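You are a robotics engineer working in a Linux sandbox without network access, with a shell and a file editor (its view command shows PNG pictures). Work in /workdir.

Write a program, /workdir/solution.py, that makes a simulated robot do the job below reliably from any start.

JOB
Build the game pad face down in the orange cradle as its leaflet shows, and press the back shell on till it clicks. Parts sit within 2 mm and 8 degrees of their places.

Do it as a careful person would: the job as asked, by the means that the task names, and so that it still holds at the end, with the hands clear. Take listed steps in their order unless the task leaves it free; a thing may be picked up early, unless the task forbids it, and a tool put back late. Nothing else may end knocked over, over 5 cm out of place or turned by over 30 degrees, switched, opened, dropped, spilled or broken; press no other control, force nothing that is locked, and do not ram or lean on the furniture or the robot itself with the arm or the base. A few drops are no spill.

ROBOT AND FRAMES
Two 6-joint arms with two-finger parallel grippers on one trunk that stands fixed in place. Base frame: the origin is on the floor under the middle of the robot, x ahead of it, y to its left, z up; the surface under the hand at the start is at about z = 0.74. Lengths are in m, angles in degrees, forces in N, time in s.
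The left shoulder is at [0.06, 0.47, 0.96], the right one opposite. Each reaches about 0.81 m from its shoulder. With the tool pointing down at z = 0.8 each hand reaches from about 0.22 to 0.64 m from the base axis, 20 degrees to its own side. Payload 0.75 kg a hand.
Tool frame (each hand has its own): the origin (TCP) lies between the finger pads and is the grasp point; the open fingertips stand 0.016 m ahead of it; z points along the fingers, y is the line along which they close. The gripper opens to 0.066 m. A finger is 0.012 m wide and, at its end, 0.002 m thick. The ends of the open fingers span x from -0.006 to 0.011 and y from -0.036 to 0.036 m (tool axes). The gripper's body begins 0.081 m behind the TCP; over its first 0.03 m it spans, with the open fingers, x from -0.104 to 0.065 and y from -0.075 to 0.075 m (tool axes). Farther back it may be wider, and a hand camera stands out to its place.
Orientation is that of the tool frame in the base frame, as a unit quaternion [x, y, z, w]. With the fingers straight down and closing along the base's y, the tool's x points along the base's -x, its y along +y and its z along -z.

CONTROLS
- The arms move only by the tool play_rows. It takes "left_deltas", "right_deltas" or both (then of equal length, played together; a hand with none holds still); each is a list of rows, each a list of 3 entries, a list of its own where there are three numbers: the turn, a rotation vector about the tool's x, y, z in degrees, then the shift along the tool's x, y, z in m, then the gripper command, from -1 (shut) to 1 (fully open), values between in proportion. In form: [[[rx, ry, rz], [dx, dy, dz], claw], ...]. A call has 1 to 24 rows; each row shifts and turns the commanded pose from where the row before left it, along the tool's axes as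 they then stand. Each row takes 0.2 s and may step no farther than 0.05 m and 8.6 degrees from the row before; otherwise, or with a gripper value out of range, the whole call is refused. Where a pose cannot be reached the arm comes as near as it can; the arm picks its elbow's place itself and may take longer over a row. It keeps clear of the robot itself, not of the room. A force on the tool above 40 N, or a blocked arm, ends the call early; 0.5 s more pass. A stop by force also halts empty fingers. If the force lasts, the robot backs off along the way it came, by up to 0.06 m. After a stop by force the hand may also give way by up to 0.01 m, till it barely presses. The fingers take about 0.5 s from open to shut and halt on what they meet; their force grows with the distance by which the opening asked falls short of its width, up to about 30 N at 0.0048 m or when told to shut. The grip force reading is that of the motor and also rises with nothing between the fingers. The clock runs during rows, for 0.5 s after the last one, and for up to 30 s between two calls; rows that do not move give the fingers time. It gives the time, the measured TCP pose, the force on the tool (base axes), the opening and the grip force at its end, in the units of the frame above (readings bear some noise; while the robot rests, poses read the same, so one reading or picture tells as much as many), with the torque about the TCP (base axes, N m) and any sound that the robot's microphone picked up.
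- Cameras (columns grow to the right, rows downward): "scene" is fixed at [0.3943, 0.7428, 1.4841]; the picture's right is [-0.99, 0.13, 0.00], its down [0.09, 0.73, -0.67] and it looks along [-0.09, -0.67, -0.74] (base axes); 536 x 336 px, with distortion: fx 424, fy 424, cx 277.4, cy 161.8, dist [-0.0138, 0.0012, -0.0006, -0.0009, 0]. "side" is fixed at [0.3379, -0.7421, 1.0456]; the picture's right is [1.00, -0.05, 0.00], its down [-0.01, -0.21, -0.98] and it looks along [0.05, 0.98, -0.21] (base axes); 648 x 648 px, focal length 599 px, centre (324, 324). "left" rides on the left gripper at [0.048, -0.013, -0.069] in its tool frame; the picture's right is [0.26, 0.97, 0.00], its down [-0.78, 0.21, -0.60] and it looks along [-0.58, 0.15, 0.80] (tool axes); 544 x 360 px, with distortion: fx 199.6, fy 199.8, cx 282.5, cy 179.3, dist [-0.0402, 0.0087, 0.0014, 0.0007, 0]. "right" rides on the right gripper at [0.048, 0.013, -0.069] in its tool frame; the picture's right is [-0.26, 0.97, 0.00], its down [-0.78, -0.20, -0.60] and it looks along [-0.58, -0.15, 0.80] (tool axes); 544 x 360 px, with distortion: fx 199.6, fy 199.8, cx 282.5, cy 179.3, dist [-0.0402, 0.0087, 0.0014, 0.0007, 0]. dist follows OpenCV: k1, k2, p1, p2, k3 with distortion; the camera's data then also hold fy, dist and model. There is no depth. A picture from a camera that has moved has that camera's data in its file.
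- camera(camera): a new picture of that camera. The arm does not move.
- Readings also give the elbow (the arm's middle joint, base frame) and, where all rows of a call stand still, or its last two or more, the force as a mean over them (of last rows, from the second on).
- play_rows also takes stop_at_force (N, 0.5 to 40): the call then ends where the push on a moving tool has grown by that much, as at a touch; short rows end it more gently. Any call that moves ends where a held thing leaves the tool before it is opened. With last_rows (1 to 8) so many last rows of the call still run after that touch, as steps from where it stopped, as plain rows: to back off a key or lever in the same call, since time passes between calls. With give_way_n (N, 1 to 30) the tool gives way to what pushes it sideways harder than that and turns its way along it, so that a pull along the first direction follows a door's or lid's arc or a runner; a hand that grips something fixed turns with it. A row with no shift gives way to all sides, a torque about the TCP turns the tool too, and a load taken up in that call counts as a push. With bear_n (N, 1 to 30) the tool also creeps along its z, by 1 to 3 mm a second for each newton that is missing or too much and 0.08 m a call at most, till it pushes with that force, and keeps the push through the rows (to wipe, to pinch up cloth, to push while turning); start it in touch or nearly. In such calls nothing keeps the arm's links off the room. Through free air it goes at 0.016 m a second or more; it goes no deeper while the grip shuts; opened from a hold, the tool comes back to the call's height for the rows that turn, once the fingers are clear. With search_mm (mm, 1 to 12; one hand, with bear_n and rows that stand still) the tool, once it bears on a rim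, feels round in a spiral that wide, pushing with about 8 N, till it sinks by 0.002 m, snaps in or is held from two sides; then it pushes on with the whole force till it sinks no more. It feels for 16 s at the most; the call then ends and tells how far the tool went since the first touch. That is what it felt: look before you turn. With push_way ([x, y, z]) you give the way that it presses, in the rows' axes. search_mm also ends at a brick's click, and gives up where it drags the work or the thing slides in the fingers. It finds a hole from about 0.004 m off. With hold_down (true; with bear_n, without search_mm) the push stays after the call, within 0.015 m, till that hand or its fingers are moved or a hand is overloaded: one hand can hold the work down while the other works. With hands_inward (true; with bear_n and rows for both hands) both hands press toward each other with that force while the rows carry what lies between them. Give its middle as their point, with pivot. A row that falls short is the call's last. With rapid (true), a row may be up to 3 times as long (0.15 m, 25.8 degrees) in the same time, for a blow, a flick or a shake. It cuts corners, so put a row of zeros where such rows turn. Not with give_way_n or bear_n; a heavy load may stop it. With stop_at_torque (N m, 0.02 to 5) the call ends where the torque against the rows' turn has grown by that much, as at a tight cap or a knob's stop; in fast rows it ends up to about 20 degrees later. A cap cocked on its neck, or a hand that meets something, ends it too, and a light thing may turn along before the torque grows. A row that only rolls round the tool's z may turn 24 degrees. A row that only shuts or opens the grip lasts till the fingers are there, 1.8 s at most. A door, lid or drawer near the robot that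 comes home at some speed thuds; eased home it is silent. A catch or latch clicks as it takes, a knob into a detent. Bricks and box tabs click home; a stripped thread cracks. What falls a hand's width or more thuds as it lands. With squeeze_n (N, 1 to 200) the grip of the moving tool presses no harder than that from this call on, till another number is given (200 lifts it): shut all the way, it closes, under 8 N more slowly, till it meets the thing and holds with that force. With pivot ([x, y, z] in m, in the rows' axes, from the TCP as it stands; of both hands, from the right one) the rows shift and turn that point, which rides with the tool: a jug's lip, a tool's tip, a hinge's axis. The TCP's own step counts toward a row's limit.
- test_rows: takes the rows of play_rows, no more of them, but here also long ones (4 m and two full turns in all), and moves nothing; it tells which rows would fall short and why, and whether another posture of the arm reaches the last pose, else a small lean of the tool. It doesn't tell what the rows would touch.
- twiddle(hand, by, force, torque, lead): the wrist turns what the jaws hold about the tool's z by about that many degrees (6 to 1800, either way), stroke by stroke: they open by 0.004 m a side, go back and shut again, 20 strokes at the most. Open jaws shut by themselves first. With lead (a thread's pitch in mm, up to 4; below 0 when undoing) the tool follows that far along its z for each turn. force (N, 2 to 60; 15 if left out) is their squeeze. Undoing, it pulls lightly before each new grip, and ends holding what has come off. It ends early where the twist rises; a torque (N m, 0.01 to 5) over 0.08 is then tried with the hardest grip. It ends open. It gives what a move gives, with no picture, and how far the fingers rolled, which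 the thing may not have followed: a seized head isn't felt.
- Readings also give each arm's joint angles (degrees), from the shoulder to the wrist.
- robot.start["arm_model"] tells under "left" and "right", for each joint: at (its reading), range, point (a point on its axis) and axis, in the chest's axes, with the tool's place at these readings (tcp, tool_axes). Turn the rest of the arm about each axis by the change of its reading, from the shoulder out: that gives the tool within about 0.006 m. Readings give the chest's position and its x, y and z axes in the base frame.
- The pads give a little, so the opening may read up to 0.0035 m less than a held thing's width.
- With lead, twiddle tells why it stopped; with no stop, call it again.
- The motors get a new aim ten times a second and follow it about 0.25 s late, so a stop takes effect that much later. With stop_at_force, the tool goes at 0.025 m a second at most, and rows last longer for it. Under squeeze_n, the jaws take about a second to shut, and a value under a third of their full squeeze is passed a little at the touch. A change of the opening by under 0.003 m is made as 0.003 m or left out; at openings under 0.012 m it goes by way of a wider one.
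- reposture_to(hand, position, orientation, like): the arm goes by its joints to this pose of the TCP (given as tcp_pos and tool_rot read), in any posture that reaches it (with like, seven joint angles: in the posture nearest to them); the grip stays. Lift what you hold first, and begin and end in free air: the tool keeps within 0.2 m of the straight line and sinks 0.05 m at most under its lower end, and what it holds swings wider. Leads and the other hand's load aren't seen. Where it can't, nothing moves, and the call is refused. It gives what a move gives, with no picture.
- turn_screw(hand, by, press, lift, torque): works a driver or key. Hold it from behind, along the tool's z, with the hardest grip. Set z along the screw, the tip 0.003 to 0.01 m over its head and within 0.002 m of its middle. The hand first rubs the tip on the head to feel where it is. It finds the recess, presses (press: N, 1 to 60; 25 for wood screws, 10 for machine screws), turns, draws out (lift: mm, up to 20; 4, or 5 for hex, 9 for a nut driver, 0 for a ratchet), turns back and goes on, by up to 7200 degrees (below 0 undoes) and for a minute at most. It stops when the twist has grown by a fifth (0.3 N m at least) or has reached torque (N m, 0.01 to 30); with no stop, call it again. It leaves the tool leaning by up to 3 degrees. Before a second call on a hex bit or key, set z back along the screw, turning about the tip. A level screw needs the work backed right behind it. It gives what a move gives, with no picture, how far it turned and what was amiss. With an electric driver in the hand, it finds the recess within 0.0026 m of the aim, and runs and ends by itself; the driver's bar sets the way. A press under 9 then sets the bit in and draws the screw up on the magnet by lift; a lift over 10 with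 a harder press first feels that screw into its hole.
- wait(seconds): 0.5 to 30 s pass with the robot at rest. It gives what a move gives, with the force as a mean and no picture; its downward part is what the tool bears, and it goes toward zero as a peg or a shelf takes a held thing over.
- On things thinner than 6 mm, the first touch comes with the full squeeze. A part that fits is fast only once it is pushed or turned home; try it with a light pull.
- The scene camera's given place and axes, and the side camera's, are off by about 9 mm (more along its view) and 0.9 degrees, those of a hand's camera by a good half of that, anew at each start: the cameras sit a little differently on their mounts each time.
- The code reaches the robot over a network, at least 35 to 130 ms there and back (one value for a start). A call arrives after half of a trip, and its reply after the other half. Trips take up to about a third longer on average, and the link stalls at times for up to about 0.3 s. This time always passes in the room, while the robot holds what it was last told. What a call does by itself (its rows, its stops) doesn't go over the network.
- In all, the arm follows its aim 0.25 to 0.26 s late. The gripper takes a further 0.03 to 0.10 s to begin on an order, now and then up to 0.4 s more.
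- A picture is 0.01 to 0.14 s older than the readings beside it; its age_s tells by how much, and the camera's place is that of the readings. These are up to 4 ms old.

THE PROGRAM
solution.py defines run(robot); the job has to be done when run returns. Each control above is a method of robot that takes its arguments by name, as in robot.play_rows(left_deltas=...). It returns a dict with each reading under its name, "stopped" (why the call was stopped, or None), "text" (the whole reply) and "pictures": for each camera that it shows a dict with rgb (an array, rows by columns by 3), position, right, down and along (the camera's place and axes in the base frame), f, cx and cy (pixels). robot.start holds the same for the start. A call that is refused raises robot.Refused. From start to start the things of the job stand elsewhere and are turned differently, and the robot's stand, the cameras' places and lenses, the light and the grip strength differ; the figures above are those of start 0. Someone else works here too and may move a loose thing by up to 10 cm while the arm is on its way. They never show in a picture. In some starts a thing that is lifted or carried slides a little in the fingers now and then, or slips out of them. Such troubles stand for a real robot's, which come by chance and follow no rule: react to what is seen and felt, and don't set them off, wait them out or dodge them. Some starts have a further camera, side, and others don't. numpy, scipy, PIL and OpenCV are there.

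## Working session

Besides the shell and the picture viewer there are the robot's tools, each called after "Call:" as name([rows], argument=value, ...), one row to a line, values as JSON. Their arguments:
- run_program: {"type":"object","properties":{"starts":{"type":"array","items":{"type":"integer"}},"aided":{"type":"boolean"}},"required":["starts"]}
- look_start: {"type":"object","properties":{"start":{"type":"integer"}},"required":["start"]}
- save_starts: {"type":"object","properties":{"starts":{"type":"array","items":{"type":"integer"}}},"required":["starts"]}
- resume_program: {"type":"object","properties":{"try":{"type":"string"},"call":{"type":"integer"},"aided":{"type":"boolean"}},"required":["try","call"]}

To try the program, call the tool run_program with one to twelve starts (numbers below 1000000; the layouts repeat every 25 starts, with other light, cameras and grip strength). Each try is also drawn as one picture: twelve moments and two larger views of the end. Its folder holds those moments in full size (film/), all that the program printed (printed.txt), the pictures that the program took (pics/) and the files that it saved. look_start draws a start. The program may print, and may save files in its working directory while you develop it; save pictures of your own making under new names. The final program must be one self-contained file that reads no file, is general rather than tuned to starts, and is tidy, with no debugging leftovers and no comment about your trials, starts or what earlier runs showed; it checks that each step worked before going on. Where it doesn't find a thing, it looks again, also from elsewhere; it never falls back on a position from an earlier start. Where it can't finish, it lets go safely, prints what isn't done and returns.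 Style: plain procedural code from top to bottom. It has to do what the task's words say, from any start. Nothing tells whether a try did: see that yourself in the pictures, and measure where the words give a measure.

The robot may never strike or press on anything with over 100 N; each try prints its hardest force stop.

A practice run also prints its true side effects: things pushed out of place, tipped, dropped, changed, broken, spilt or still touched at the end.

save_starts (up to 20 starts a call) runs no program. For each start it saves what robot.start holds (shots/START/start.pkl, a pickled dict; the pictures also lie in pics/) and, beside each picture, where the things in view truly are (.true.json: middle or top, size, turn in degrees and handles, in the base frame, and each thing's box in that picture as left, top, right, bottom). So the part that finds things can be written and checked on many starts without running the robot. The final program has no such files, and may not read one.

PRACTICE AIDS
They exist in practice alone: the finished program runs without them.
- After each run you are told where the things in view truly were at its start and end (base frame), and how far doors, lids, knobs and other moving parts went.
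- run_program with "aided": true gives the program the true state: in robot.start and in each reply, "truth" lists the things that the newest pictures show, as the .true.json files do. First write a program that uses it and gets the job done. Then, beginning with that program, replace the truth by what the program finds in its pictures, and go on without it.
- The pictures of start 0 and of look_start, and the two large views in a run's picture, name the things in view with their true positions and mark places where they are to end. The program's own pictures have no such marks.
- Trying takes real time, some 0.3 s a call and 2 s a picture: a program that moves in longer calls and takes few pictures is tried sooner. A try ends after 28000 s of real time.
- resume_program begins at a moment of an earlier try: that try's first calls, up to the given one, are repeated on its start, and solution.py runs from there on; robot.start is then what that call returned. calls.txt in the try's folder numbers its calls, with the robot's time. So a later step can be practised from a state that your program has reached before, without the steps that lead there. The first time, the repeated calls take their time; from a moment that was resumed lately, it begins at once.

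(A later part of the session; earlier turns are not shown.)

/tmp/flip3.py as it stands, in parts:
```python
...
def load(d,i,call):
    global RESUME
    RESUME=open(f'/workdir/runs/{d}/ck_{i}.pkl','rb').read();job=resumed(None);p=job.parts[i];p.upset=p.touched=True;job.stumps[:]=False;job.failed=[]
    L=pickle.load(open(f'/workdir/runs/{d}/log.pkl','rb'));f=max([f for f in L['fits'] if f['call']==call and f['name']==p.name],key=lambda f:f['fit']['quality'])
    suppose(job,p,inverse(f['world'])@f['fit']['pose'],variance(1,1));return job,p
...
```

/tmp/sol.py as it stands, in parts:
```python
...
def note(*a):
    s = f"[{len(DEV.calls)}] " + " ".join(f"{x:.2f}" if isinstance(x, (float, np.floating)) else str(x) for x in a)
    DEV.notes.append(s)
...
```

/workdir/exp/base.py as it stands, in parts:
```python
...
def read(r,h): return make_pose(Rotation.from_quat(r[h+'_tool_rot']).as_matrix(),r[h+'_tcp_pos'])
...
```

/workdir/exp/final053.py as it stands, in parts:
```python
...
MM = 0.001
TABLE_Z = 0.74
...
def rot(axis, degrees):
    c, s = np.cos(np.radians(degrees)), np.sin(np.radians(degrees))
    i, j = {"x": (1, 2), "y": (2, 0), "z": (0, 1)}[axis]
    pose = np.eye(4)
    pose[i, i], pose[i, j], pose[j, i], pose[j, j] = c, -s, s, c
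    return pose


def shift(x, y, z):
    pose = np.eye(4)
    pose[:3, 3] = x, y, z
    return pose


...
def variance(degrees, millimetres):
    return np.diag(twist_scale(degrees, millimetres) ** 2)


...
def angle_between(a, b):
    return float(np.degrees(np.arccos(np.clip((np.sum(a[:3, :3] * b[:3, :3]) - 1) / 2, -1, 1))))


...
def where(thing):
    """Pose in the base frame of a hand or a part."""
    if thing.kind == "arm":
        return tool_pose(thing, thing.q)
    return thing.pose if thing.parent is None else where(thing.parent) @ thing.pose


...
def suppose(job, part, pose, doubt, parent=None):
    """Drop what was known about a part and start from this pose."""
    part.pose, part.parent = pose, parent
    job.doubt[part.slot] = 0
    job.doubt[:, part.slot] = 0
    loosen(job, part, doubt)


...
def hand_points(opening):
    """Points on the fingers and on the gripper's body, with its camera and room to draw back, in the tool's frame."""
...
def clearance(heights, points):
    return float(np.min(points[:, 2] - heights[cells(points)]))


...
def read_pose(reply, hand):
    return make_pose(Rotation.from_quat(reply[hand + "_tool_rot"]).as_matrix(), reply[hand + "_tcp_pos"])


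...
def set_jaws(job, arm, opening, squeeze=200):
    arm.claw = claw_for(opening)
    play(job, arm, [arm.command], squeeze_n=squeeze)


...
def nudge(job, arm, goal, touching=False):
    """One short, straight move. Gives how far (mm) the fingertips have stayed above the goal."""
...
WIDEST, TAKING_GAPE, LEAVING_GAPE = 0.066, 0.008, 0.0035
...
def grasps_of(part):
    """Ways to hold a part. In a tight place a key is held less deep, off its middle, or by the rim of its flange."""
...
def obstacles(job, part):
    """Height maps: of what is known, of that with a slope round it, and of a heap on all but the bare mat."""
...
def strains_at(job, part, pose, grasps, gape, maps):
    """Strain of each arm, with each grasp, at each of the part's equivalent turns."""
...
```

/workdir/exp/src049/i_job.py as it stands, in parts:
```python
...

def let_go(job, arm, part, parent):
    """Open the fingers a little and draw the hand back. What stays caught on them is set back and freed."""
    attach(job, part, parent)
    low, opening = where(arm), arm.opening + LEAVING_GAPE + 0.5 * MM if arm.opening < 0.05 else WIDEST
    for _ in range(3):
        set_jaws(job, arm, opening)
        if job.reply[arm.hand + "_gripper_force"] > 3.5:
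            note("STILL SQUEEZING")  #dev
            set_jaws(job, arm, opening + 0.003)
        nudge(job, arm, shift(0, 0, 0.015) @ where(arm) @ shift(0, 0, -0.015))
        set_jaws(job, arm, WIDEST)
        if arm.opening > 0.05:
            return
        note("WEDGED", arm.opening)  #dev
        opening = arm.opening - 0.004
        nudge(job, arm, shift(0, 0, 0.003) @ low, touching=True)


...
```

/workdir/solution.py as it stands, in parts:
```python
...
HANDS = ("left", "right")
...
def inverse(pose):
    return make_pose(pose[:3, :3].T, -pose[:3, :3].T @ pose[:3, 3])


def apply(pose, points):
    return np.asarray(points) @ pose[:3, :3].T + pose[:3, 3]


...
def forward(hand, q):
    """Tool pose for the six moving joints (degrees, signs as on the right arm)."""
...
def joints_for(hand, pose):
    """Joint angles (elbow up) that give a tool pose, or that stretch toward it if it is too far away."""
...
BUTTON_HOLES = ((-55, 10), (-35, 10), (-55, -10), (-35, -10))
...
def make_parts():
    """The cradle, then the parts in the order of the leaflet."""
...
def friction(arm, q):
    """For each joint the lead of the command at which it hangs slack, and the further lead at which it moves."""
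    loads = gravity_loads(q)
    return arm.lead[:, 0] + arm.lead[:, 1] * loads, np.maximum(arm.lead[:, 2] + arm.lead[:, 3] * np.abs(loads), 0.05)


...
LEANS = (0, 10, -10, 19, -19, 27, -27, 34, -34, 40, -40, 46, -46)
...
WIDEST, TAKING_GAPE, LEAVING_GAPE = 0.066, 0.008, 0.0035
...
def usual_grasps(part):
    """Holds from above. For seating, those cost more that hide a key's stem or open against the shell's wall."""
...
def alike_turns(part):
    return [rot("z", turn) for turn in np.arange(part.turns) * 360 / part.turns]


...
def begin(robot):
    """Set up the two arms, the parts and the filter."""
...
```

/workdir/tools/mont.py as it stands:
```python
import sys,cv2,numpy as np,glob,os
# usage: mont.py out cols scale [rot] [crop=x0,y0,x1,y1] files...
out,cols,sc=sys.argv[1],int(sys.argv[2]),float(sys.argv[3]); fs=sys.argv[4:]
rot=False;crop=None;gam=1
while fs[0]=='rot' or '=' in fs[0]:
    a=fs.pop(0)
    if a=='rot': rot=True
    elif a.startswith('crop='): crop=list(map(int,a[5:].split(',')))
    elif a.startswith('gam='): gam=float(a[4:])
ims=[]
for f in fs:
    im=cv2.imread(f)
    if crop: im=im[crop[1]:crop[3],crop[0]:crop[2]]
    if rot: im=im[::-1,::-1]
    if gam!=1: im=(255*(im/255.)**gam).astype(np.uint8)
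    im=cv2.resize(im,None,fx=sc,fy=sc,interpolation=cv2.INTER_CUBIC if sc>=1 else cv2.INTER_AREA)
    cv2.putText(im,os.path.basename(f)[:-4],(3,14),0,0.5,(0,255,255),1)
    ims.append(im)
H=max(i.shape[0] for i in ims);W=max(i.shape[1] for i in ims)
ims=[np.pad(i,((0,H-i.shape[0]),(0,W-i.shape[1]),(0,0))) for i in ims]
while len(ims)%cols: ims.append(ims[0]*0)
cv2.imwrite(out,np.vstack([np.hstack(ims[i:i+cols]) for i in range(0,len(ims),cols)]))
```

```bash
cd /workdir && cat src/h_plan.py
```

```text
# ---------------------------------------------------------------- choosing a hand and a grasp

LEANS = (0, 10, -10, 19, -19, 27, -27, 34, -34, 40, -40, 46, -46)
TOPPLED_LEANS = LEANS + tuple(range(54, 307, 14))
WIDEST, TAKING_GAPE, LEAVING_GAPE = 0.066, 0.008, 0.0035
RELAY_COST = 3


def tip_height(pose, opening=0.0):
    """Height of the lowest corner of the fingertips."""
    return float(apply(pose, at_height(box(2 * FINGERTIP[0], opening, FINGERTIP[0]), FINGERTIP[2]))[:, 2].min())


def foot_of(part):
    return float(apply(where(part), part.mesh.start)[:, 2].min())


def is_toppled(part):
    return tilt_of(where(part)) > (30 if part.kind == "key" else 55)


def make_grasp(pose, width, cost, seating_cost=np.inf, gape=TAKING_GAPE):
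    """The tool's pose in a part's frame, the width gripped, the costs, and how much wider the fingers open."""
    return SimpleNamespace(pose=pose, width=width, cost=cost, seating_cost=seating_cost, gape=gape)


def biting(depth):
    """The tool pose whose fingertips have come from above and passed the origin by this much."""
    return DOWN @ shift(*depth * UP - FINGERTIP)


def usual_grasps(part):
    """Holds from above. For seating, those cost more that hide a key's stem or open against the shell's wall."""
    grasps = []
    for (x, y, z, turn, width), lean in product(part.grips, TOPPLED_LEANS if is_toppled(part) else LEANS):
        off_centre = (x / 35) ** 2 + ((y - part.grips[0][1]) / 12) ** 2 * (turn % 180 == 90)
        pose = shift(x * MM, y * MM, z * MM) @ rot("z", turn) @ rot("y", lean) @ biting(part.bite * MM)
        hidden_stem = (part.name == "direction key") * min(max(lean + 10, 0) / 7, 3)
        at_wall = 8 * (part.kind == "pad" and turn % 180 == 0)
        grasps.append(make_grasp(shift(0, 0, max(0, part.floor * MM - tip_height(pose))) @ pose, width * MM, off_centre,
                                 hidden_stem + at_wall + (wrap(lean) / (29 if part.kind == "key" else 34)) ** 4))
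    return grasps


def toppled_grasps(key):
    """A toppled key may also be taken by its stem, by one arm of a cross-shaped stem, or by its two ends."""
    grasps, stem = [], np.ptp(key.mesh.start[key.mesh.start[:, 2] == 0], axis=0)
    for lean in range(90, 271, 15):
        holds = [(0, 0, stem[1]), (0, 90, stem[0])][key.turns > 2:]
        holds += [(0.011 * np.sign(181 - lean), 0, 0.0083)] * (key.name == "direction key")
        grasps += [make_grasp(shift(x, 0, 0.004) @ rot("z", turn) @ rot("y", lean) @ biting(0.0035), width, 2)
                   for x, turn, width in holds]
    middle = shift(*key.size * UP / 2)
    return grasps + [make_grasp(middle @ way @ biting(0.0035), key.size[2], 2) for way in edgewise(key)]


def edgewise(key):
    return [rot("x", side) @ rot("y", lean) for side in (90, -90) for lean in range(0, 360 // key.turns, 15)]


def grasps_of(part):
    """Ways to hold a part. In a tight place a key is held less deep, off its middle, or by the rim of its flange."""
    grasps = usual_grasps(part)
    if part.kind != "key":
        return grasps
    if is_toppled(part):
        grasps += toppled_grasps(part)
    if part.upset:
        grasps += [make_grasp(grasp.pose @ shift(aside * MM, 0, -2 * MM), grasp.width, grasp.cost + 3 + abs(aside) / 2,
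                              np.inf if aside else grasp.seating_cost, 0.004)
                   for grasp in grasps for aside in (0, 3, -3)]
    for way in edgewise(part) * is_toppled(part):
        rim = way @ biting(0.0025 - np.max(part.mesh.start @ way[:3, 2]))
        grasps.append(make_grasp(shift(0, 0, part.size[2] - MM) @ rim, 2 * MM, 7, gape=0.005))
    return grasps


def obstacles(job, part):
    """Height maps: of what is known, of that with a slope round it, and of a heap on all but the bare mat."""
    stumps = cv2.morphologyEx(np.uint8(job.stumps), cv2.MORPH_OPEN, np.ones((3, 3), np.uint8))
    known = np.maximum(height_map(job, part), np.float32(TABLE_Z + STUMP_HEIGHT * stumps))
    unknown = ~job.bare & (widened(height_map(job), 5) < TABLE_Z + MM)
    depth = cv2.distanceTransform(np.uint8(unknown), cv2.DIST_L2, 3)
    sloped = np.max([widened(known, reach) - 1.2 * MM * (reach - 1) for reach in range(1, 6)], axis=0)
    heap = widened(TABLE_Z + np.minimum(2 * MM * depth, 0.2), 4)
    return widened(known - 2 * MM * (known < TABLE_Z + MM), 1), sloped, heap


def strain(arm, pose, points, maps):
    """How near a tool pose comes to the arm's limits and to obstacles; infinite if it can't be taken."""
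    q = joints_for(arm.hand, pose)
    room = np.minimum(np.minimum(q, q - arm.errors[:6]) - JOINT_LOW, JOINT_HIGH - q + arm.errors[:6])
    if room.min() < 0:
        return np.inf
    points = apply(pose, points)
    hard, near, heap = (-clearance(heights, points) - 2 * MM for heights in maps)
    stand = np.hypot(*np.maximum(points[:, ::2] - (STAND_FRONT, STAND_TOP), 0).T).min()
    if hard > 0.01 or stand < 0.004:
        return np.inf
    joints = np.maximum(0, 1 - room / (10, 10, 35, 50, 25, 15)) ** 2 @ (1, 1, 5, 1, 2, 1)
    things = (hard > 0) * (12 + 3 * hard / MM) + np.clip(near / 0.003 + 0.7, 0, 2.5) + np.clip(heap / 0.01, 0, 3)
    return float(joints + things + max(0, 5 - stand / 0.003) + (tilt_of(DOWN @ pose) / 40) ** 2)


def bad_luck(job, pose):
    """A cost for a tool pose that is like those at which a look or a grasp has failed."""
    return sum(3 * np.exp(-(angle_between(pose, failed) / 30) ** 2 - (norm((pose - failed)[:3, 3]) / 0.015) ** 2)
               for failed in job.failed)


def alike_turns(part):
    return [rot("z", turn) for turn in np.arange(part.turns) * 360 / part.turns]


def strains_at(job, part, pose, grasps, gape, maps):
    """Strain of each arm, with each grasp, at each of the part's equivalent turns."""
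    turned, strains = pose @ np.array(alike_turns(part)), np.full((2, len(grasps), part.turns), np.inf)
    for choice, grasp in enumerate(grasps):
        points, tools = hand_points(min(grasp.width + min(gape, grasp.gape), WIDEST)), turned @ grasp.pose
        for turn in np.flatnonzero(tools[:, 2, 2] < -0.3):
            strains[:, choice, turn] = [strain(arm, tools[turn], points, maps) for arm in job.arms]
            strains[:, choice, turn] += bad_luck(job, tools[turn])
    return strains


def base_of(job, part):
    return job.cradle if part is job.shell else job.shell


def footprint(job, part):
    """The cells of the map that come free when a part is lifted. Under pads and the board there may be rests."""
    own = (height_map(job) > TABLE_Z + MM) & (height_map(job, part) < TABLE_Z + MM)
    return grow(own, 2 * FREE_MARGIN + 2) & (part.kind in ("shell", "lid", "key")) & (part.parent is None)


def free_spots(job, part, yaws, margin=0.013):
    """Poses on the bare mat with room for a part and the fingers round it."""
    others = height_map(job, part) > TABLE_Z + MM
    free = (job.free | footprint(job, part)) & ~grow(others, FREE_MARGIN)
    room = (cv2.distanceTransform(np.uint8(free), cv2.DIST_L2, 3) + FREE_MARGIN) * MM
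    spine = np.outer(np.linspace(-0.5, 0.5, 9), (abs(part.size[0] - part.size[1]), 0, 0))
    spots = [shift(x, y, TABLE_Z) @ rot("z", yaw)
             for x, y, yaw in product(np.arange(0.24, 0.58, 0.012), np.arange(-0.3, 0.3, 0.012), yaws)]
    return [spot for spot in spots if room[cells(apply(spot, spine))].min() > part.size[1] / 2 + margin]


def relay_spots(job, part, seat, hands):
    """Some different poses on the mat, in easy reach of these hands, at which to take a new hold of a part."""
    extras = range(0, 360, 60) if is_toppled(part) else (0, 45, -45, 90) if part.turns <= 2 else (0,)
    start, chosen, yaws = middle_of(part), [], [yaw_of(seat) + extra for extra in extras]
    spots = is_toppled(part) and free_spots(job, part, yaws, 0.032) or free_spots(job, part, yaws)
    most = 72 if is_toppled(part) and part.kind == "pad" else 18
    for spot in sorted(spots, key=lambda spot: 0.1 * norm(spot[:2, 3] - start[:2])
                       + max(abs(norm(spot[:2, 3] - SHOULDER[hand][:2]) - 0.5) for hand in hands)):
        if len(chosen) < most and all(apart(spot, old) > 0.035 or angle_between(spot, old) > 1 for old in chosen):
            chosen.append(spot)
    return chosen


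def best_relay(job, part, seat, grasps, maps, first, last):
    """The costs, for each hand and grasp, of going by way of the best spot on the mat, and the pose at that spot.
    What can't be set upright at once goes halfway: a key on its side, a pad on its edge, from where it tips over.
    If there is no room even for that, it is moved upside down to where there is."""
    def costs_at(spot, turn, wanted):
        pose, costs = spot @ laid_down(part, turn), np.full(first.shape, np.inf)
        chosen = [grasp for grasp, keep in zip(grasps, wanted) if keep]
        costs[:, wanted] = strains_at(job, part, pose, chosen, TAKING_GAPE, maps).min(axis=2)
        return costs

    takes, seats = first.min(axis=0) < first.min() + 12, last.min(axis=0) < last.min() + 12
    spots = relay_spots(job, part, seat, [HANDS[costs.min(axis=1).argmin()] for costs in (first, last)])
    edges = [rot(axis, tilt) for axis in "xy" for tilt in (73, -73) if is_toppled(part) and part.kind == "pad"]
    slanted = np.array([abs(grasp.pose[2, 0]) > 0.6 and grasp.pose[2, 2] > 0 for grasp in grasps])
    tipping = np.min([first + np.inf] + [costs_at(*way, slanted) for way in product(spots, edges)], axis=0)
    righting = np.array([grasp.cost + (tilt_of(DOWN @ grasp.pose) / 40) ** 4 for grasp in grasps])
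    delay, choices = RELAY_COST / (35 if foot_of(part) < TABLE_Z + 0.004 else 100), [(first + np.inf, None)]
    for spot in spots:
        upright, ways = (costs_at(spot, np.eye(4), seats) + last).min() + RELAY_COST, [(np.eye(4), 0)]
        if edges:
            lying = (2 * costs_at(spot, rot("x", 180), slanted) + tipping).min()
            ways += [(edge, 0) for edge in edges] + [(rot("x", 180), lying + RELAY_COST)]
        elif is_toppled(part):
            lying = (costs_at(spot, rot("x", 80), righting < 2) + righting).min()
            ways += [(rot("x", tilt), lying + delay * tilt) for tilt in (100, 180)[:1 + (tilt_of(where(part)) > 130)]]
        choices += [(first + costs_at(spot, turn, takes) + further + upright, spot @ laid_down(part, turn))
                    for turn, further in ways]
    return min(choices, key=lambda choice: choice[0].min())


def make_plan(job, part):
    """The hand and grasp that take a part to its seat or, if no one grasp does that well, to a spot in between."""
    grasps, maps, start = grasps_of(part), obstacles(job, part), where(part)
    seat = where(base_of(job, part)) @ shift(0, 0, part.let_go * MM) @ part.seat
    taking = strains_at(job, part, start, grasps, TAKING_GAPE, maps)
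    for hand, choice, turn in np.argwhere(taking < np.inf):
        arm, pose = job.arms[hand], start @ rot("z", turn * 360 / part.turns) @ grasps[choice].pose
        taking[hand, choice, turn] += 0.3 * arm.parked + 0.5 * np.sqrt(angle_between(where(arm), pose) / 180)
    seating = strains_at(job, part, seat, grasps, LEAVING_GAPE, maps).min(axis=2)
    holding = np.array([grasp.cost for grasp in grasps])
    first, last = taking.min(axis=2) + holding, seating + [grasp.seating_cost for grasp in grasps]
    best, best_spot = first + last, None
    if best.min() > first.min() + (last + holding).min() + RELAY_COST + 0.5:
        costs, spot = best_relay(job, part, seat, grasps, maps, first, last + holding)
        if costs.min() < best.min():
            best, best_spot = costs, spot
    if best.min() == np.inf:
        return None
    hand, choice = np.unravel_index(best.argmin(), best.shape)
    grasp, turn = grasps[choice], alike_turns(part)[taking[hand, choice].argmin()]
    note("plan", part.name, HANDS[hand], f"w{grasp.width*1e3:.1f} g{grasp.gape*1e3:.0f} c{grasp.cost:.1f}", "lean", round(tilt_of(DOWN @ grasp.pose)), "tilt", round(tilt_of(start)), "cost", best.min(), "spot", None if best_spot is None else (best_spot[:2, 3], round(tilt_of(best_spot))), "q", joints_for(HANDS[hand], start @ turn @ grasp.pose).round())  #dev
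    return SimpleNamespace(arm=job.arms[hand], grasp=turn @ grasp.pose, width=grasp.width, start=start,
                           opening=grasp.width + grasp.gape, spot=best_spot, strain=seating[hand, choice])
```

```bash
cd /workdir && python - <<'E'
s=open('src/i_job.py').read()
s=s.replace('''def let_go(job, arm, part, parent):
''','''def open_from(job, arm, part, opening):
    """Open the fingers from a part. Where something beside them bars that, take hold again and open higher up."""
    set_jaws(job, arm, opening)
    for _ in range(2):
        if arm.opening < min(opening, 0.05) - 1.2 * MM:
            note("BARRED", opening, arm.opening)  #dev
            set_jaws(job, arm, 0, part.squeeze)
            nudge(job, arm, shift(0, 0, 0.002) @ where(arm), touching=True)
            set_jaws(job, arm, opening)
    if job.reply[arm.hand + "_gripper_force"] > 3.5:
        note("STILL SQUEEZING")  #dev
        set_jaws(job, arm, opening + 0.003)


def let_go(job, arm, part, parent):
''')
s=s.replace('''        set_jaws(job, arm, opening)
        if job.reply[arm.hand + "_gripper_force"] > 3.5:
            note("STILL SQUEEZING")  #dev
            set_jaws(job, arm, opening + 0.003)
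        nudge(job, arm, shift(0, 0, 0.015)''','''        open_from(job, arm, part, opening)
        nudge(job, arm, shift(0, 0, 0.015)''')
open('src/i_job.py','w').write(s)
E
cat exp/peek.py; sed -n 208,224p runs/052_start724/calls.txt | cut -c1-260; ls runs/052_start724
```

```text
def run(robot):
    s = robot.start
    print({k: v for k, v in s.items() if k.startswith("right_") or k == "time_s"})
    r = robot.camera(camera="right")
    robot.camera(camera="scene")
    t = r["truth"]
    t = t["things"] if isinstance(t, dict) and "things" in t else t
    print([(x["name"], x.get("centre")) for x in t if "button" in x["name"] or "front" in x["name"]] if isinstance(t, list) else str(t)[:1500])
208 306.8 s play_rows
209 306.9 s camera
210 308.2 s play_rows
211 308.3 s camera
212 309.4 s play_rows
213 310.4 s play_rows
214 311.4 s play_rows
215 312.3 s play_rows
216 313.1 s play_rows
217 314.4 s play_rows
218 316.0 s play_rows
219 317.1 s play_rows
220 318.7 s play_rows
221 318.8 s camera
222 322.1 s play_rows
223 322.2 s camera
224 326.1 s play_rows
calls.txt
film
film.png
pics
printed.txt
solution.py
```

```bash
cd /workdir && cat tools/build.py | head -40; cat > exp/barred.py <<'E'

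def run(robot):
    robot.start["pictures"] = {hand: robot.camera(camera=hand)["pictures"][hand] for hand in HANDS}
    job = begin(robot)
    arm, part = job.arms[1], job.parts[5]
    wanted = joints_for(arm.hand, shift(0, 0, -0.002) @ arm.command)
    slack, band = friction(arm, arm.q)
    arm.command = forward(arm.hand, arm.q + slack + band * np.tanh((wanted - arm.q) / 0.1))
    arm.claw = -1.0

    def show(label):
        t = robot.camera(camera="right")["truth"]
        t = t["things"] if isinstance(t, dict) and "things" in t else t
        print(label, arm.opening, job.reply["right_tcp_pos"], [(x["name"], x.get("centre")) for x in t if "front" in x["name"] or "button" in x["name"] and "pad" not in x["name"]][:3])
    show("start")
    opening = arm.opening + 0.004
    set_jaws(job, arm, opening)
    show("open")
    for _ in range(2):
        if arm.opening < opening - 1.2 * MM:
            set_jaws(job, arm, 0, part.squeeze)
            show("shut")
            nudge(job, arm, shift(0, 0, 0.002) @ where(arm), touching=True)
            show("lift")
            set_jaws(job, arm, opening)
            show("open")
    nudge(job, arm, shift(0, 0, 0.015) @ where(arm) @ shift(0, 0, -0.015))
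    set_jaws(job, arm, WIDEST)
    show("end")
E
python tools/build.py exp/barred.py
```

```text
import glob,sys,re
def build(final=False,extra=()):
    s="\n\n".join(open(f).read().strip('\n')+"\n" for f in sorted(glob.glob('/workdir/src/*.py'))+list(extra))
    if final: return "".join(l for l in s.splitlines(True) if not l.rstrip().endswith('#dev'))
    return s+open('/workdir/exp/devhooks.py').read()
if __name__=='__main__':
    s=build('final' in sys.argv,[a for a in sys.argv[1:] if a.endswith('.py')])
    for a in sys.argv[1:]:
        if a.endswith('.pkl'):
            import zlib,base64,pickle,os
            b=open(a,'rb').read();s+=f"import zlib,base64\nRESUME=zlib.decompress(base64.b64decode({base64.b64encode(zlib.compress(b))}))\n"
            t=pickle.loads(b)['reply']['time_s'];L=[l.split() for l in open(os.path.dirname(a)+'/calls.txt') if l[0].isdigit()]
            i=min(range(len(L)),key=lambda i:abs(float(L[i][1])-t)+10*(L[i][3]=='camera'))
            while i+1<len(L) and L[i+1][3]=='camera': i+=1
            print('resume at call',L[i])
    compile(s,'solution.py','exec')
    open('/workdir/solution.py','w').write(s);print(s.count('\n'),'lines')
2260 lines
```

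Call:
resume_program(try="052_start724", call=216, aided=true)

```text
start 724: the program ran to its end; ended at 324 s after 8 calls; force stops 0; side effects: none; picture: runs/055_start724/film.png
truly, at the start (base frame, m): front shell middle [0.426, 0.033, 0.752], turned -96.0 degrees; direction key middle [0.54, 0.101, 0.747], turned 2.0 degrees; pad button middle [0.6, -0.168, 0.747], turned 75.0 degrees; pad button middle [0.542, -0.192, 0.747], turned -171.0 degrees; pad button middle [0.598, -0.029, 0.747], turned -54.0 degrees; pad button middle [0.614, 0.02, 0.747], turned -74.0 degrees; menu key middle [0.552, 0.22, 0.747], turned 107.0 degrees; menu key middle [0.465, 0.142, 0.747], turned 171.0 degrees; direction contact pad middle [0.318, 0.082, 0.748], turned -101.0 degrees; button contact pad middle [0.334, 0.018, 0.75], turned -103.0 degrees; menu contact pad middle [0.32, -0.054, 0.75], turned -100.0 degrees; pad circuit board middle [0.328, -0.2, 0.753], turned -79.0 degrees; back shell middle [0.414, -0.177, 0.748], turned -90.0 degrees; clock oscillator middle [0.465, -0.375, 0.751], turned -90.0 degrees; pink cloth middle [0.516, 0.383, 0.759], its own corners [[0.488, 0.344, 0.741], [0.443, 0.415, 0.76], [0.446, 0.357, 0.757], [0.647, 0.319, 0.757]], 23% lying open; program chip middle [0.52, -0.375, 0.749], turned -90.0 degrees
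truly, at the end (base frame, m): front shell middle [0.518, -0.054, 0.769], turned -74.0 degrees; direction key middle [0.531, -0.096, 0.761], turned 16.0 degrees; pad button middle [0.512, 0.002, 0.761], turned 104.0 degrees; pad button middle [0.542, -0.192, 0.747], turned -171.0 degrees; pad button middle [0.598, -0.029, 0.747], turned -54.0 degrees; pad button middle [0.614, 0.02, 0.747], turned -74.0 degrees; menu key middle [0.51, -0.066, 0.761], turned -74.0 degrees; menu key middle [0.505, -0.048, 0.761], turned 106.0 degrees; direction contact pad middle [0.318, 0.082, 0.748], turned -101.0 degrees; button contact pad middle [0.334, 0.018, 0.75], turned -103.0 degrees; menu contact pad middle [0.32, -0.054, 0.75], turned -100.0 degrees; pad circuit board middle [0.328, -0.2, 0.753], turned -79.0 degrees; back shell middle [0.414, -0.177, 0.748], turned -90.0 degrees; leaflet middle [0.772, -0.049, 0.873], turned -96.0 degrees; contact cleaner can middle [0.333, 0.615, 0.792], turned -90.0 degrees; pink cloth middle [0.516, 0.383, 0.759], its own corners [[0.488, 0.344, 0.741], [0.443, 0.415, 0.76], [0.446, 0.357, 0.757], [0.647, 0.319, 0.757]], 23% lying open
start 0.0138 [0.5264, -0.0219, 0.7785] [('front shell', [0.513, -0.065, 0.763])]
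open 0.0177 [0.525, -0.0198, 0.7795] [('front shell', [0.513, -0.065, 0.763])]
end 0.066 [0.518, -0.0219, 0.8081] [('front shell', [0.518, -0.054, 0.769])]
```

```bash
cd /workdir && ls runs/055_start724/pics; python tools/mont.py v/barred.png 3 2.2 crop=130,110,400,330 $(ls runs/055_start724/pics/*right.png | tail -3)
```

```text
254_left.json
254_left.png
255_right.json
255_right.png
256_right.json
256_right.png
258_right.json
258_right.png
261_right.json
261_right.png
```

View /workdir/v/barred.png

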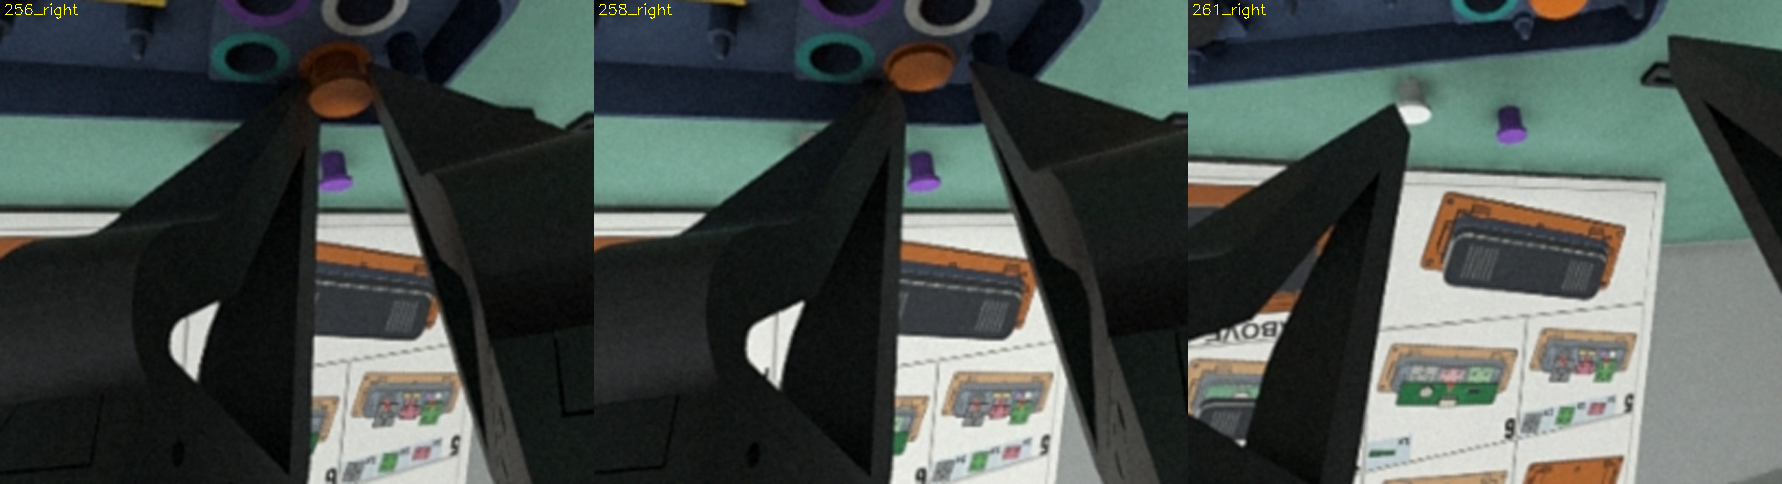

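```bash
cd /workdir && grep -n "def finger_levels" -B6 -A22 src/*.py | cut -d- -f3- | cut -c1-130; grep -n "def button_faces" -B8 -A5 src/c_models.py | cut -c1-130; grep -n "^def pin" -A6 src/*.py | cut -c1-140; grep -n "FINGERTIP =" src/*.py; grep -n "BUTTON_HOLES =" src/*.py; sed -n 1,60p exp/devhooks.py | cut -c1-170
```

```text
def back_shell_faces():
    outline = rounded(168, 58, 12.8)
    return loft("charcoal", [(outline, 0), (outline, 16), (rounded(167.6, 57.6, 12.8), 16.8)])


src/c_models.py:84:def finger_levels(opening, side):
    """Cross sections of one finger in the tool's frame, from its root to its tip."""
    sections = ((-68, -26, 24, 7, 27), (-51, -23, 30, 6, 25), (-40, -19.5, 28, 5.3, 21), (-30, -15.5, 20, 4.4, 18),
                (-20, -13.04, 17.12, 3.49, 14.1), (16.46, 0, 9.87, -0.06, 1.69))
    return [(box(front - rear, thick, (front + rear) / 2, side * (opening / MM / 2 + gap + thick / 2)), z)
            for z, rear, front, gap, thick in sections]


def finger_mesh(opening):
    faces = []
    for side in (1, -1):
        levels = finger_levels(opening, side)
        faces += loft("finger", levels[-2:]) + loft("vague", levels[:-1])
    return make_mesh(faces)


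# Lengths in mm. bite: how far the fingertips pass the point gripped; floor: the lowest they may come, over the
# part's foot; play: how well it is lined up over its guides. Heights over the seat: it meets the guides at gate,
# surely is in them below inside, is released at let_go and is never aimed under lowest. squeeze: the grip in N.
KINDS = {
    "cradle": {},
    "shell": dict(bite=4, floor=3, play=1.0, gate=6.4, inside=3.5, let_go=0.8, lowest=-1.2, squeeze=25),
    "key": dict(bite=3.5, floor=5, play=0.5, gate=12.4, inside=9.6, let_go=7.7, lowest=6.8, squeeze=30),
51-            faces += guide(16, 7, 64.1 * end, 33 * side, (0, side))
52-    return faces
53-
54-
55-def key_faces(colour, stem, flange, stem_length, height):
56-    return slab(colour, stem, 0, stem_length) + slab(colour, flange, stem_length, height)
57-
58-
59:def button_faces(colour):
60-    """Glare makes the white button look wider than the others."""
61-    glare = 0.4 * (colour == "white")
62-    return key_faces(colour, circle(11.1 + glare), circle(15.2 + glare), 12.4, 14.4)
63-
64-
src/c_models.py:14:def pin(x, y, boss, boss_top, width, waist, top):
src/c_models.py-15-    levels = [(circle(size, x, y, 12), z) for size, z in ((width, boss_top), (width, waist), (0.54 * width, top))]
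src/c_models.py-16-    return slab("navy", circle(boss, x, y, 16), 3, boss_top) + loft("navy", levels)
src/c_models.py-17-
src/c_models.py-18-
src/c_models.py-19-def front_shell_faces(ring_colours):
src/c_models.py-20-    inside = rounded(159.1, 49.1, 8.4)
src/c_models.py:11:FINGERTIP = np.array([4.9, 0, 16.46]) * MM
src/c_models.py:10:BUTTON_HOLES = ((-55, 10), (-35, 10), (-55, -10), (-35, -10))


import pickle as _pickle, time as _time, os as _os, traceback as _tb
np.set_printoptions(precision=2, suppress=True, linewidth=200)
DEV = SimpleNamespace(calls=[], notes=[], leads=[], fits=[], replay=False, hook=None, job=None)
_U = np.array([57.296] * 3 + [1e3] * 3)
def note(*a):
    s = f"[{len(DEV.calls)}] " + " ".join(f"{x:.2f}" if isinstance(x, (float, np.floating)) else str(x) for x in a)
    DEV.notes.append(s)
def note_fit(what, job, view, part, fit, pose):
    if DEV.hook: DEV.hook(what, job, view, part, fit, pose)
    if fit is None: return note("  " + what, part.name, "none")
    note("  " + what, part.name, f"s{fit.share:.2f} q{fit.quality:.2f} n{fit.count} t{fit.tint:.2f} d{norm(fit.pose[:3, 3]):.2f}", to_twist(inverse(pose) @ fit.pose) * _U
    DEV.fits.append(dict(call=len(DEV.calls), what=what, name=part.name, hand=view.arm.hand, q=view.arm.q, eye=view.arm.eye, held=getattr(load_of(job, view.arm), 'name', 
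def note_lead(arm, step, miss):
    DEV.leads.append((arm.hand, arm.q, joints_for(arm.hand, arm.command), step, miss, len(DEV.calls)))
RESUME = None
def _truth(part):
    n = {'circuit board': 'pad circuit board'}.get(part.name, 'menu key' if 'menu key' in part.name else 'pad button' if part.name.endswith('button') else part.name)
    T = [t for t in (DEV.calls[-1][2].get('truth') or []) if t['name'] == n] if DEV.calls and not isinstance(DEV.calls[-1][2], str) else []
    return min(T, key=lambda t: norm(t['centre'] - where(part)[:3, 3])) if T and part.pose is not None else None
def truth_of(part):
    t = _truth(part)
    return f"TRUE {[round(x * 1e3) for x in t['centre']]} y{t['yaw']:.0f} t{t['tilt']}" if t else ""
def true_done(part):
    t = _truth(part)
    return bool(t) and t['foot_top_z'][0] < .7535 + (part.seat[2, 3] if part.kind != 'shell' else 0) and t['tilt'] < 8 and t['foot_top_z'][0] > .745
def checkpoint(job, part):
    note("=====", part.name, "t", job.reply["time_s"])
    if not DEV.replay:
        d = dict(vars(job)); d.pop("robot"); d["reply"] = dict(job.reply); d["bare"] = np.packbits(job.bare)
        _pickle.dump(d, open(f"ck_{job.parts.index(part) if 0 else [p.name for p in job.parts].index(part.name)}.pkl", "wb"))
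def resumed(robot):
    if RESUME is None: return None
    d = _pickle.loads(RESUME); d["bare"] = np.unpackbits(d["bare"]).reshape(MAP_SIZE) > 0
    DEV.job = SimpleNamespace(robot=robot, **d)
    for p, n in zip(DEV.job.parts, make_parts()):
        for k, v in vars(n).items():
            if k in KINDS[n.kind] or k == "grips" or not hasattr(p, k) or k == "mesh" and p.kind != "shell": setattr(p, k, v)
        if not hasattr(p.mesh, "light"): p.mesh.light = 1.0
    if not hasattr(DEV.job, "riders"): DEV.job.riders = []
    return DEV.job
_begin, _look_round = begin, look_round
def begin(robot):
    DEV.job = resumed(robot) or _begin(robot)
    return DEV.job
def look_round(job):
    return RESUME is not None or _look_round(job)
class _Rec:
    def __init__(s, robot): s.r = robot; s.start = robot.start; s.Refused = robot.Refused
    def __getattr__(s, name):
        def f(**kw):
            try: r = getattr(s.r, name)(**kw)
            except s.r.Refused as e:
                DEV.calls.append((name, kw, str(e))); note("REFUSED", name, e); raise
            c = dict(r)
            if c.get('pictures'): c['pictures'] = {k: {**p, 'rgb': cv2.imencode('.png', p['rgb'])[1]} for k, p in c['pictures'].items()}
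            DEV.calls.append((name, kw, c))
            odd = [l for l in r.get('text', '').split('\n') if name != 'camera' and 'every row' not in l and not l.startswith(('time_s', 'left', 'right', 'chest', 'stops 
            if odd: note("TEXT", name, " | ".join(odd)[:300])
```

```bash
cd /workdir && export OMP_NUM_THREADS=1 OPENBLAS_NUM_THREADS=1 && python tools/build.py final && cat > exp/pinch.py <<'E'
exec(open('/workdir/solution.py').read())
parts=make_parts();shell=parts[1]
m=shell.mesh
P=np.vstack([m.start+(m.middle-m.start)*s for s in (0,.5,1,1.5)]);P=P[P[:,2]>0.0095]
def gaps(tool,opening):
    p=apply(inverse(tool),P)/MM
    back=16.46-p[:,2]
    inx=(back>0)&(p[:,0]>-13.04*back/36.46-0.5)&(p[:,0]<9.87+7.25*back/36.46+0.5)
    outer=opening/2+1.63+back*(17.59-1.63)/36.46
    return [np.min(np.where(inx&(s*p[:,1]>opening/2-2),s*p[:,1]-outer,9)) for s in (1,-1)]
if __name__=='__main__':
  for part,xy in ((parts[5],BUTTON_HOLES[0]),(parts[5],BUTTON_HOLES[2]),(parts[5],BUTTON_HOLES[1]),(parts[2],None),(parts[4],None)):
    seat=part.seat.copy()
    if xy: seat[:2,3]=np.array(xy)*MM
    print(part.name,xy)
    G=usual_grasps(part)
    for k,g in enumerate(G):
        if LEANS[k%len(LEANS)] not in (0,19,27,40,-27): continue
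        out=[]
        for t in alike_turns(part):
            a,b=gaps(shift(0,0,.007)@seat@t@g.pose,g.width/MM+2.8)
            out.append(f"{min(a+b,9):4.1f}")
        if min(map(float,out))<4:print(f"{part.grips[k//len(LEANS)][3]:3d} {LEANS[k%len(LEANS)]:3d}"," ".join(out))
E
python exp/pinch.py
```

```text
2130 linesTraceback (most recent call last):
  File "/workdir/exp/pinch.py", line 4, in <module>
    P=np.vstack([m.start+(m.middle-m.start)*s for s in (0,.5,1,1.5)]);P=P[P[:,2]>0.0095]
                          ~~~~~~~~^~~~~~~~
ValueError: operands could not be broadcast together with shapes (956,3) (5232,3) 
```

```bash
cd /workdir && export OMP_NUM_THREADS=1 OPENBLAS_NUM_THREADS=1 && sed -i 's/^P=np.vstack(.*);P=P/P=np.vstack([m.start,m.middle]);P=P/' exp/pinch.py && python exp/pinch.py
```

```text
orange button (-55, 10)Traceback (most recent call last):
  File "/workdir/exp/pinch.py", line 16, in <module>
    G=usual_grasps(part)
  File "<string>", line 1408, in usual_grasps
  File "<string>", line 1392, in is_toppled
  File "<string>", line 83, in tilt_of
TypeError: 'NoneType' object is not subscriptable
```

```bash
cd /workdir && export OMP_NUM_THREADS=1 OPENBLAS_NUM_THREADS=1 && sed -i 's/    G=usual_grasps(part)/    part.pose=np.eye(4);G=usual_grasps(part)/' exp/pinch.py && python exp/pinch.py
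```

```text
orange button (-55, 10)
  0   0  9.0  9.0  9.0  9.0  9.0  9.0  9.0  1.3  1.6  0.4  9.0  9.0  9.0  9.0  9.0  9.0  9.0  8.7  9.0  1.3  1.6  2.7  9.0  9.0
  0  19  9.0  9.0  9.0  9.0  9.0  9.0  9.0  0.3  0.6 -1.1 -4.5  9.0  9.0  9.0  9.0  9.0  4.4  7.5  9.0  2.2  2.8  3.3  8.7  6.8
  0  27  9.0  9.0  9.0  9.0  9.0  9.0  9.0 -0.2  0.1 -1.6 -5.0 -1.1  9.0  9.0  9.0 -0.2  3.8  7.1  9.0  2.6  3.2  3.5  8.4  6.3
  0 -27  9.0  9.0  9.0  9.0  3.9  7.1  9.0  2.6  3.2  3.5  8.4  6.7  9.0  9.0  9.0  9.0  9.0  9.0  9.0 -0.2  0.1 -1.6 -4.7  9.0
  0  40  2.6  9.0  9.0  9.0  9.0 -2.9 -2.8 -0.9 -0.9 -2.6 -5.6 -2.3  9.0  9.0 -2.0 -1.4  3.0  6.2  9.0  9.0  3.7  9.0  8.0  5.6
orange button (-55, -10)
  0  19  9.0  6.8  7.4  8.6  7.3  3.8  9.0  9.0  9.0  9.0  9.0  9.0  9.0  9.0  6.6  8.6  8.1  7.6  9.0  9.0  9.0  9.0  9.0  9.0
  0  27  9.0  6.3  7.4  8.6  7.1  3.6  8.1  9.0  9.0  9.0  9.0  9.0  9.0  9.0  6.4  8.6  8.1  7.2  9.0  9.0  9.0  9.0  9.0  9.0
  0 -27  9.0  9.0  6.5  8.6  8.1  7.2  9.0  9.0  9.0  9.0  9.0  9.0  9.0  6.7  7.4  8.6  7.1  3.7  9.0  9.0  9.0  9.0  9.0  9.0
  0  40  2.6  5.6  8.0  7.8  6.7  9.0  6.1  0.5 -3.8  9.0  9.0 -5.3  4.8  9.0  6.0  8.2  8.3  6.7  3.9 -2.9  9.0  9.0  9.0  9.0
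orange button (-35, 10)
  0  40  9.0  9.0  9.0  7.2  8.7  6.7  3.9  1.4  9.0  9.0  9.0  9.0  2.6  5.6  8.0  9.0  9.0  9.0  9.0  9.0  9.0  9.0  9.0  9.0
first menu key None
 90  40  3.5  9.0
direction key None
  0   0 -2.0  9.0 -2.0  9.0
  0  19 -2.1  9.0 -2.1  9.0
  0  27 -2.1  9.0 -2.1  9.0
  0 -27 -2.1  9.0 -2.1  9.0
  0  40 -2.5  9.0 -2.5  9.0
 15   0 -3.3  9.0 -3.3  9.0
 15  19 -3.4  9.0 -3.4  9.0
 15  27 -3.4  9.0 -3.4  9.0
 15 -27 -3.4  9.0 -3.4  9.0
 15  40 -3.5  9.0 -3.5  9.0
 30  40  2.7  9.0  2.7  9.0
 45  40 -4.3  9.0  9.0  5.2
 60  40  1.2  2.7  9.0 -16.2
 75   0  9.0 -3.3  9.0 -3.3
 75  19  8.7 -3.4  9.0 -3.4
 75  27  7.8 -3.4  9.0 -3.4
 75 -27  9.0 -3.4  8.5 -3.4
 75  40  6.9 -3.5  9.0 -3.5
```

```bash
cd /workdir && export OMP_NUM_THREADS=1 OPENBLAS_NUM_THREADS=1 && cat > exp/pinch2.py <<'E'
import pickle
src=open('/workdir/exp/pinch.py').read().split("if __name__")[0];exec(src)
job=begin(SimpleNamespace(start=pickle.load(open('shots/0/start.pkl','rb'))))
job.bare[:]=True
for x0,y0 in product((.463,.513),(-.165,-.115,-.065,-.015,.035,.085)):
    suppose(job,job.cradle,shift(x0,y0,TABLE_Z)@rot('z',-90),variance(1,1))
    suppose(job,job.shell,job.shell.seat,variance(1,1),job.cradle)
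    line=[]
    for part,xy in ((job.parts[5],BUTTON_HOLES[0]),(job.parts[5],BUTTON_HOLES[2]),(job.parts[4],None)):
        if xy: part.seat[:2,3]=np.array(xy)*MM
        suppose(job,part,shift(.3,0,TABLE_Z),variance(1,1))
        G=grasps_of(part);seat=where(job.shell)@shift(0,0,part.let_go*MM)@part.seat
        S=strains_at(job,part,seat,G,LEAVING_GAPE,obstacles(job,part))+np.array([g.seating_cost for g in G])[:,None]
        slack=np.array([[sum(gaps(shift(0,0,.007)@part.seat@t@g.pose,g.width/MM+2.8)) for t in alike_turns(part)] for g in G])
        for h in (0,1):
            k=np.unravel_index(S[h].argmin(),S[h].shape)
            if S[h][k]<8: line.append(f"{part.name[:3]}{xy} {HANDS[h][0]} c{S[h][k]:.1f} l{LEANS[k[0]%13]} t{k[1]} s{slack[k]:.1f}"+(f" !alt {np.where(slack>2,S[h],99).min():.1f}" if slack[k]<2 else ""))
        suppose(job,part,None,0)
    print(x0,y0,[l for l in line if '!' in l], len(line))
E
python exp/pinch2.py
```

```text
0.463 -0.165 [] 5
0.463 -0.115 [] 5
0.463 -0.065 [] 6
0.463 -0.015 [] 6
0.463 0.035 [] 6
0.463 0.085 [] 4
0.513 -0.165 [] 3
0.513 -0.115 [] 5
0.513 -0.065 [] 5
0.513 -0.015 [] 6
0.513 0.035 [] 5
0.513 0.085 [] 4
```

```bash
cd /workdir && export OMP_NUM_THREADS=1 OPENBLAS_NUM_THREADS=1 && head -c 700 runs/053_start724/printed.txt; echo; cat > exp/pinch3.py <<'E'
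import pickle,re
src=open('/workdir/exp/pinch.py').read().split("if __name__")[0];exec(src)
np.set_printoptions(precision=1,suppress=True,linewidth=220)
job=begin(SimpleNamespace(start=pickle.load(open('shots/0/start.pkl','rb'))))
job.bare[:]=True
suppose(job,job.cradle,shift(.513,-.065,TABLE_Z)@rot('z',-90),variance(1,1))
suppose(job,job.shell,job.shell.seat,variance(1,1),job.cradle)
part=job.parts[5];part.seat[:2,3]=np.array(BUTTON_HOLES[0])*MM
suppose(job,part,shift(.3,0,TABLE_Z),variance(1,1))
G=grasps_of(part);seat=where(job.shell)@shift(0,0,part.let_go*MM)@part.seat
S=strains_at(job,part,seat,G,LEAVING_GAPE,obstacles(job,part))
slack=np.array([[sum(gaps(shift(0,0,.007)@part.seat@t@g.pose,g.width/MM+2.8)) for t in alike_turns(part)] for g in G])
for k in range(3,9):
    print(LEANS[k],[f"t{t} c{S[1,k,t]:.1f} s{slack[k,t]:.1f}" for t in np.argsort(S[1,k])[:5]])
d=eval(open('runs/054_start724/printed.txt').readline());T=read_pose(d,'right')
print(sorted((round(angle_between(T,seat@t@g.pose),1),LEANS[k],i) for k,g in enumerate(G) for i,t in enumerate(alike_turns(part)))[:4])
E
python exp/pinch3.py
```

```text
{'time_s': 314.4, 'right_tcp_pos': [0.5239, -0.0191, 0.7787], 'right_tool_rot': [-0.236, 0.943, 0.08, 0.222], 'right_contact_force': [-3.7, -3.6, 1.2], 'right_mean force': [-4.27, -4.73, 1.55], 'right_moment': [0.03, -0.06, 0.03], 'right_gripper_width': 0.0156, 'right_gripper_force': 0.6, 'right_joint angles': [45.9, 56.2, 0.0, 57.5, -8.5, 39.9, 23.0], 'right_elbow': [0.257, -0.267, 1.0768]}
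[('front shell', [0.513, -0.065, 0.763]), ('pad button', [0.522, -0.01, 0.755]), ('pad button', [0.542, -0.192, 0.747]), ('pad button', [0.598, -0.029, 0.747]), ('pad button', [0.614, 0.02, 0.747]), ('button contact pad', [0.334, 0.018, 0.75])]

19 ['t20 c2.8 s2.8', 't23 c3.1 s6.8', 't19 c4.0 s2.2', 't22 c17.8 s8.7', 't0 cinf s18.0']
-19 ['t9 c3.5 s3.3', 't8 c4.0 s2.8', 't10 c19.8 s8.7', 't0 cinf s18.0', 't4 cinf s18.0']
27 ['t23 c1.0 s6.3', 't20 c1.2 s3.2', 't19 c1.8 s2.6', 't0 c2.7 s18.0', 't18 c4.3 s9.5']
-27 ['t9 c1.3 s3.5', 't8 c1.3 s3.2', 't11 c1.5 s6.7', 't7 c2.2 s2.6', 't12 c3.8 s18.0']
34 ['t23 c1.2 s5.9', 't20 c1.7 s3.5', 't0 c1.7 s4.1', 't19 c1.9 s10.8', 't22 c2.1 s8.2']
-34 ['t11 c0.8 s5.9', 't8 c1.6 s3.5', 't7 c1.8 s10.8', 't9 c1.9 s9.7', 't10 c1.9 s8.2']
[(3.1, -27, 8), (7.3, -34, 8), (8.9, -19, 8), (13.0, -40, 8)]
```

```bash
cd /workdir && export OMP_NUM_THREADS=1 OPENBLAS_NUM_THREADS=1 && cat > exp/pinch4.py <<'E'
exec(open('/workdir/exp/pinch3.py').read().split("for k in range(3,9)")[0])
maps=obstacles(job,part);points=hand_points(0.0138+LEAVING_GAPE)
for k in (0,3,5,6,8):
    print(LEANS[k]);print(" ".join(f"{min(s,9):4.1f}" for s in slack[k]))
    print(" ".join(f"{max(clearance(maps[1],apply(seat@t@G[k].pose,points[s*points[:,1]>0])) for s in (1,-1))*1e3:4.1f}" for t in alike_turns(part)))
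E
python exp/pinch4.py
```

```text
0
 9.0  9.0  9.0  9.0  9.0  9.0  9.0  1.3  1.6  0.4  9.0  9.0  9.0  9.0  9.0  9.0  9.0  8.7  9.0  1.3  1.6  2.7  9.0  9.0
 5.2  5.2  5.2  5.2  5.2  4.2  1.8 -0.6  0.8 -0.4  0.6  5.2  5.2  5.2  5.2  5.2  5.2  4.2  1.8 -0.6  0.8 -0.4  0.6  5.2
19
 9.0  9.0  9.0  9.0  9.0  9.0  9.0  0.3  0.6 -1.1 -4.5  9.0  9.0  9.0  9.0  9.0  4.4  7.5  9.0  2.2  2.8  3.3  8.7  6.8
 3.8  3.8  3.8  3.8  3.8  3.8  2.2 -0.8 -1.8  0.5 -0.1  2.0  3.8  3.8  3.8  3.8  3.8  3.8  2.4  0.2  0.8  0.4  2.0  3.8
27
 9.0  9.0  9.0  9.0  9.0  9.0  9.0 -0.2  0.1 -1.6 -5.0 -1.1  9.0  9.0  9.0 -0.2  3.8  7.1  9.0  2.6  3.2  3.5  8.4  6.3
 3.4  3.4  3.4  3.4  3.4  3.4  1.4 -1.0 -3.4  0.2 -0.3 -0.1  3.4  3.4  3.4  3.4  3.4  3.4  3.2  1.1 -0.2 -0.0  3.4  3.4
-27
 9.0  9.0  9.0  9.0  3.9  7.1  9.0  2.6  3.2  3.5  8.4  6.7  9.0  9.0  9.0  9.0  9.0  9.0  9.0 -0.2  0.1 -1.6 -4.7  9.0
 3.3  3.3  3.3  3.3  3.3  3.3  3.2  1.0  1.0 -0.1  2.9  3.3  3.3  3.3  3.3  3.3  3.3  3.3  2.3 -0.8 -2.3  0.1 -0.0  2.4
-34
 9.0  9.0  9.0 -0.2  3.3  6.8  9.0  9.0  3.5  9.0  8.2  5.9  9.0  9.0  9.0  9.0  9.0  9.0  9.0 -0.5 -0.4 -1.9 -5.3 -0.7
 3.0  3.0  3.0  3.0  3.0  3.0  3.0  1.8 -0.0 -1.4  3.0  3.0  3.0  3.0  3.0  3.0  3.0  3.0  2.2 -1.4 -2.8 -1.4 -0.7  0.7
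```

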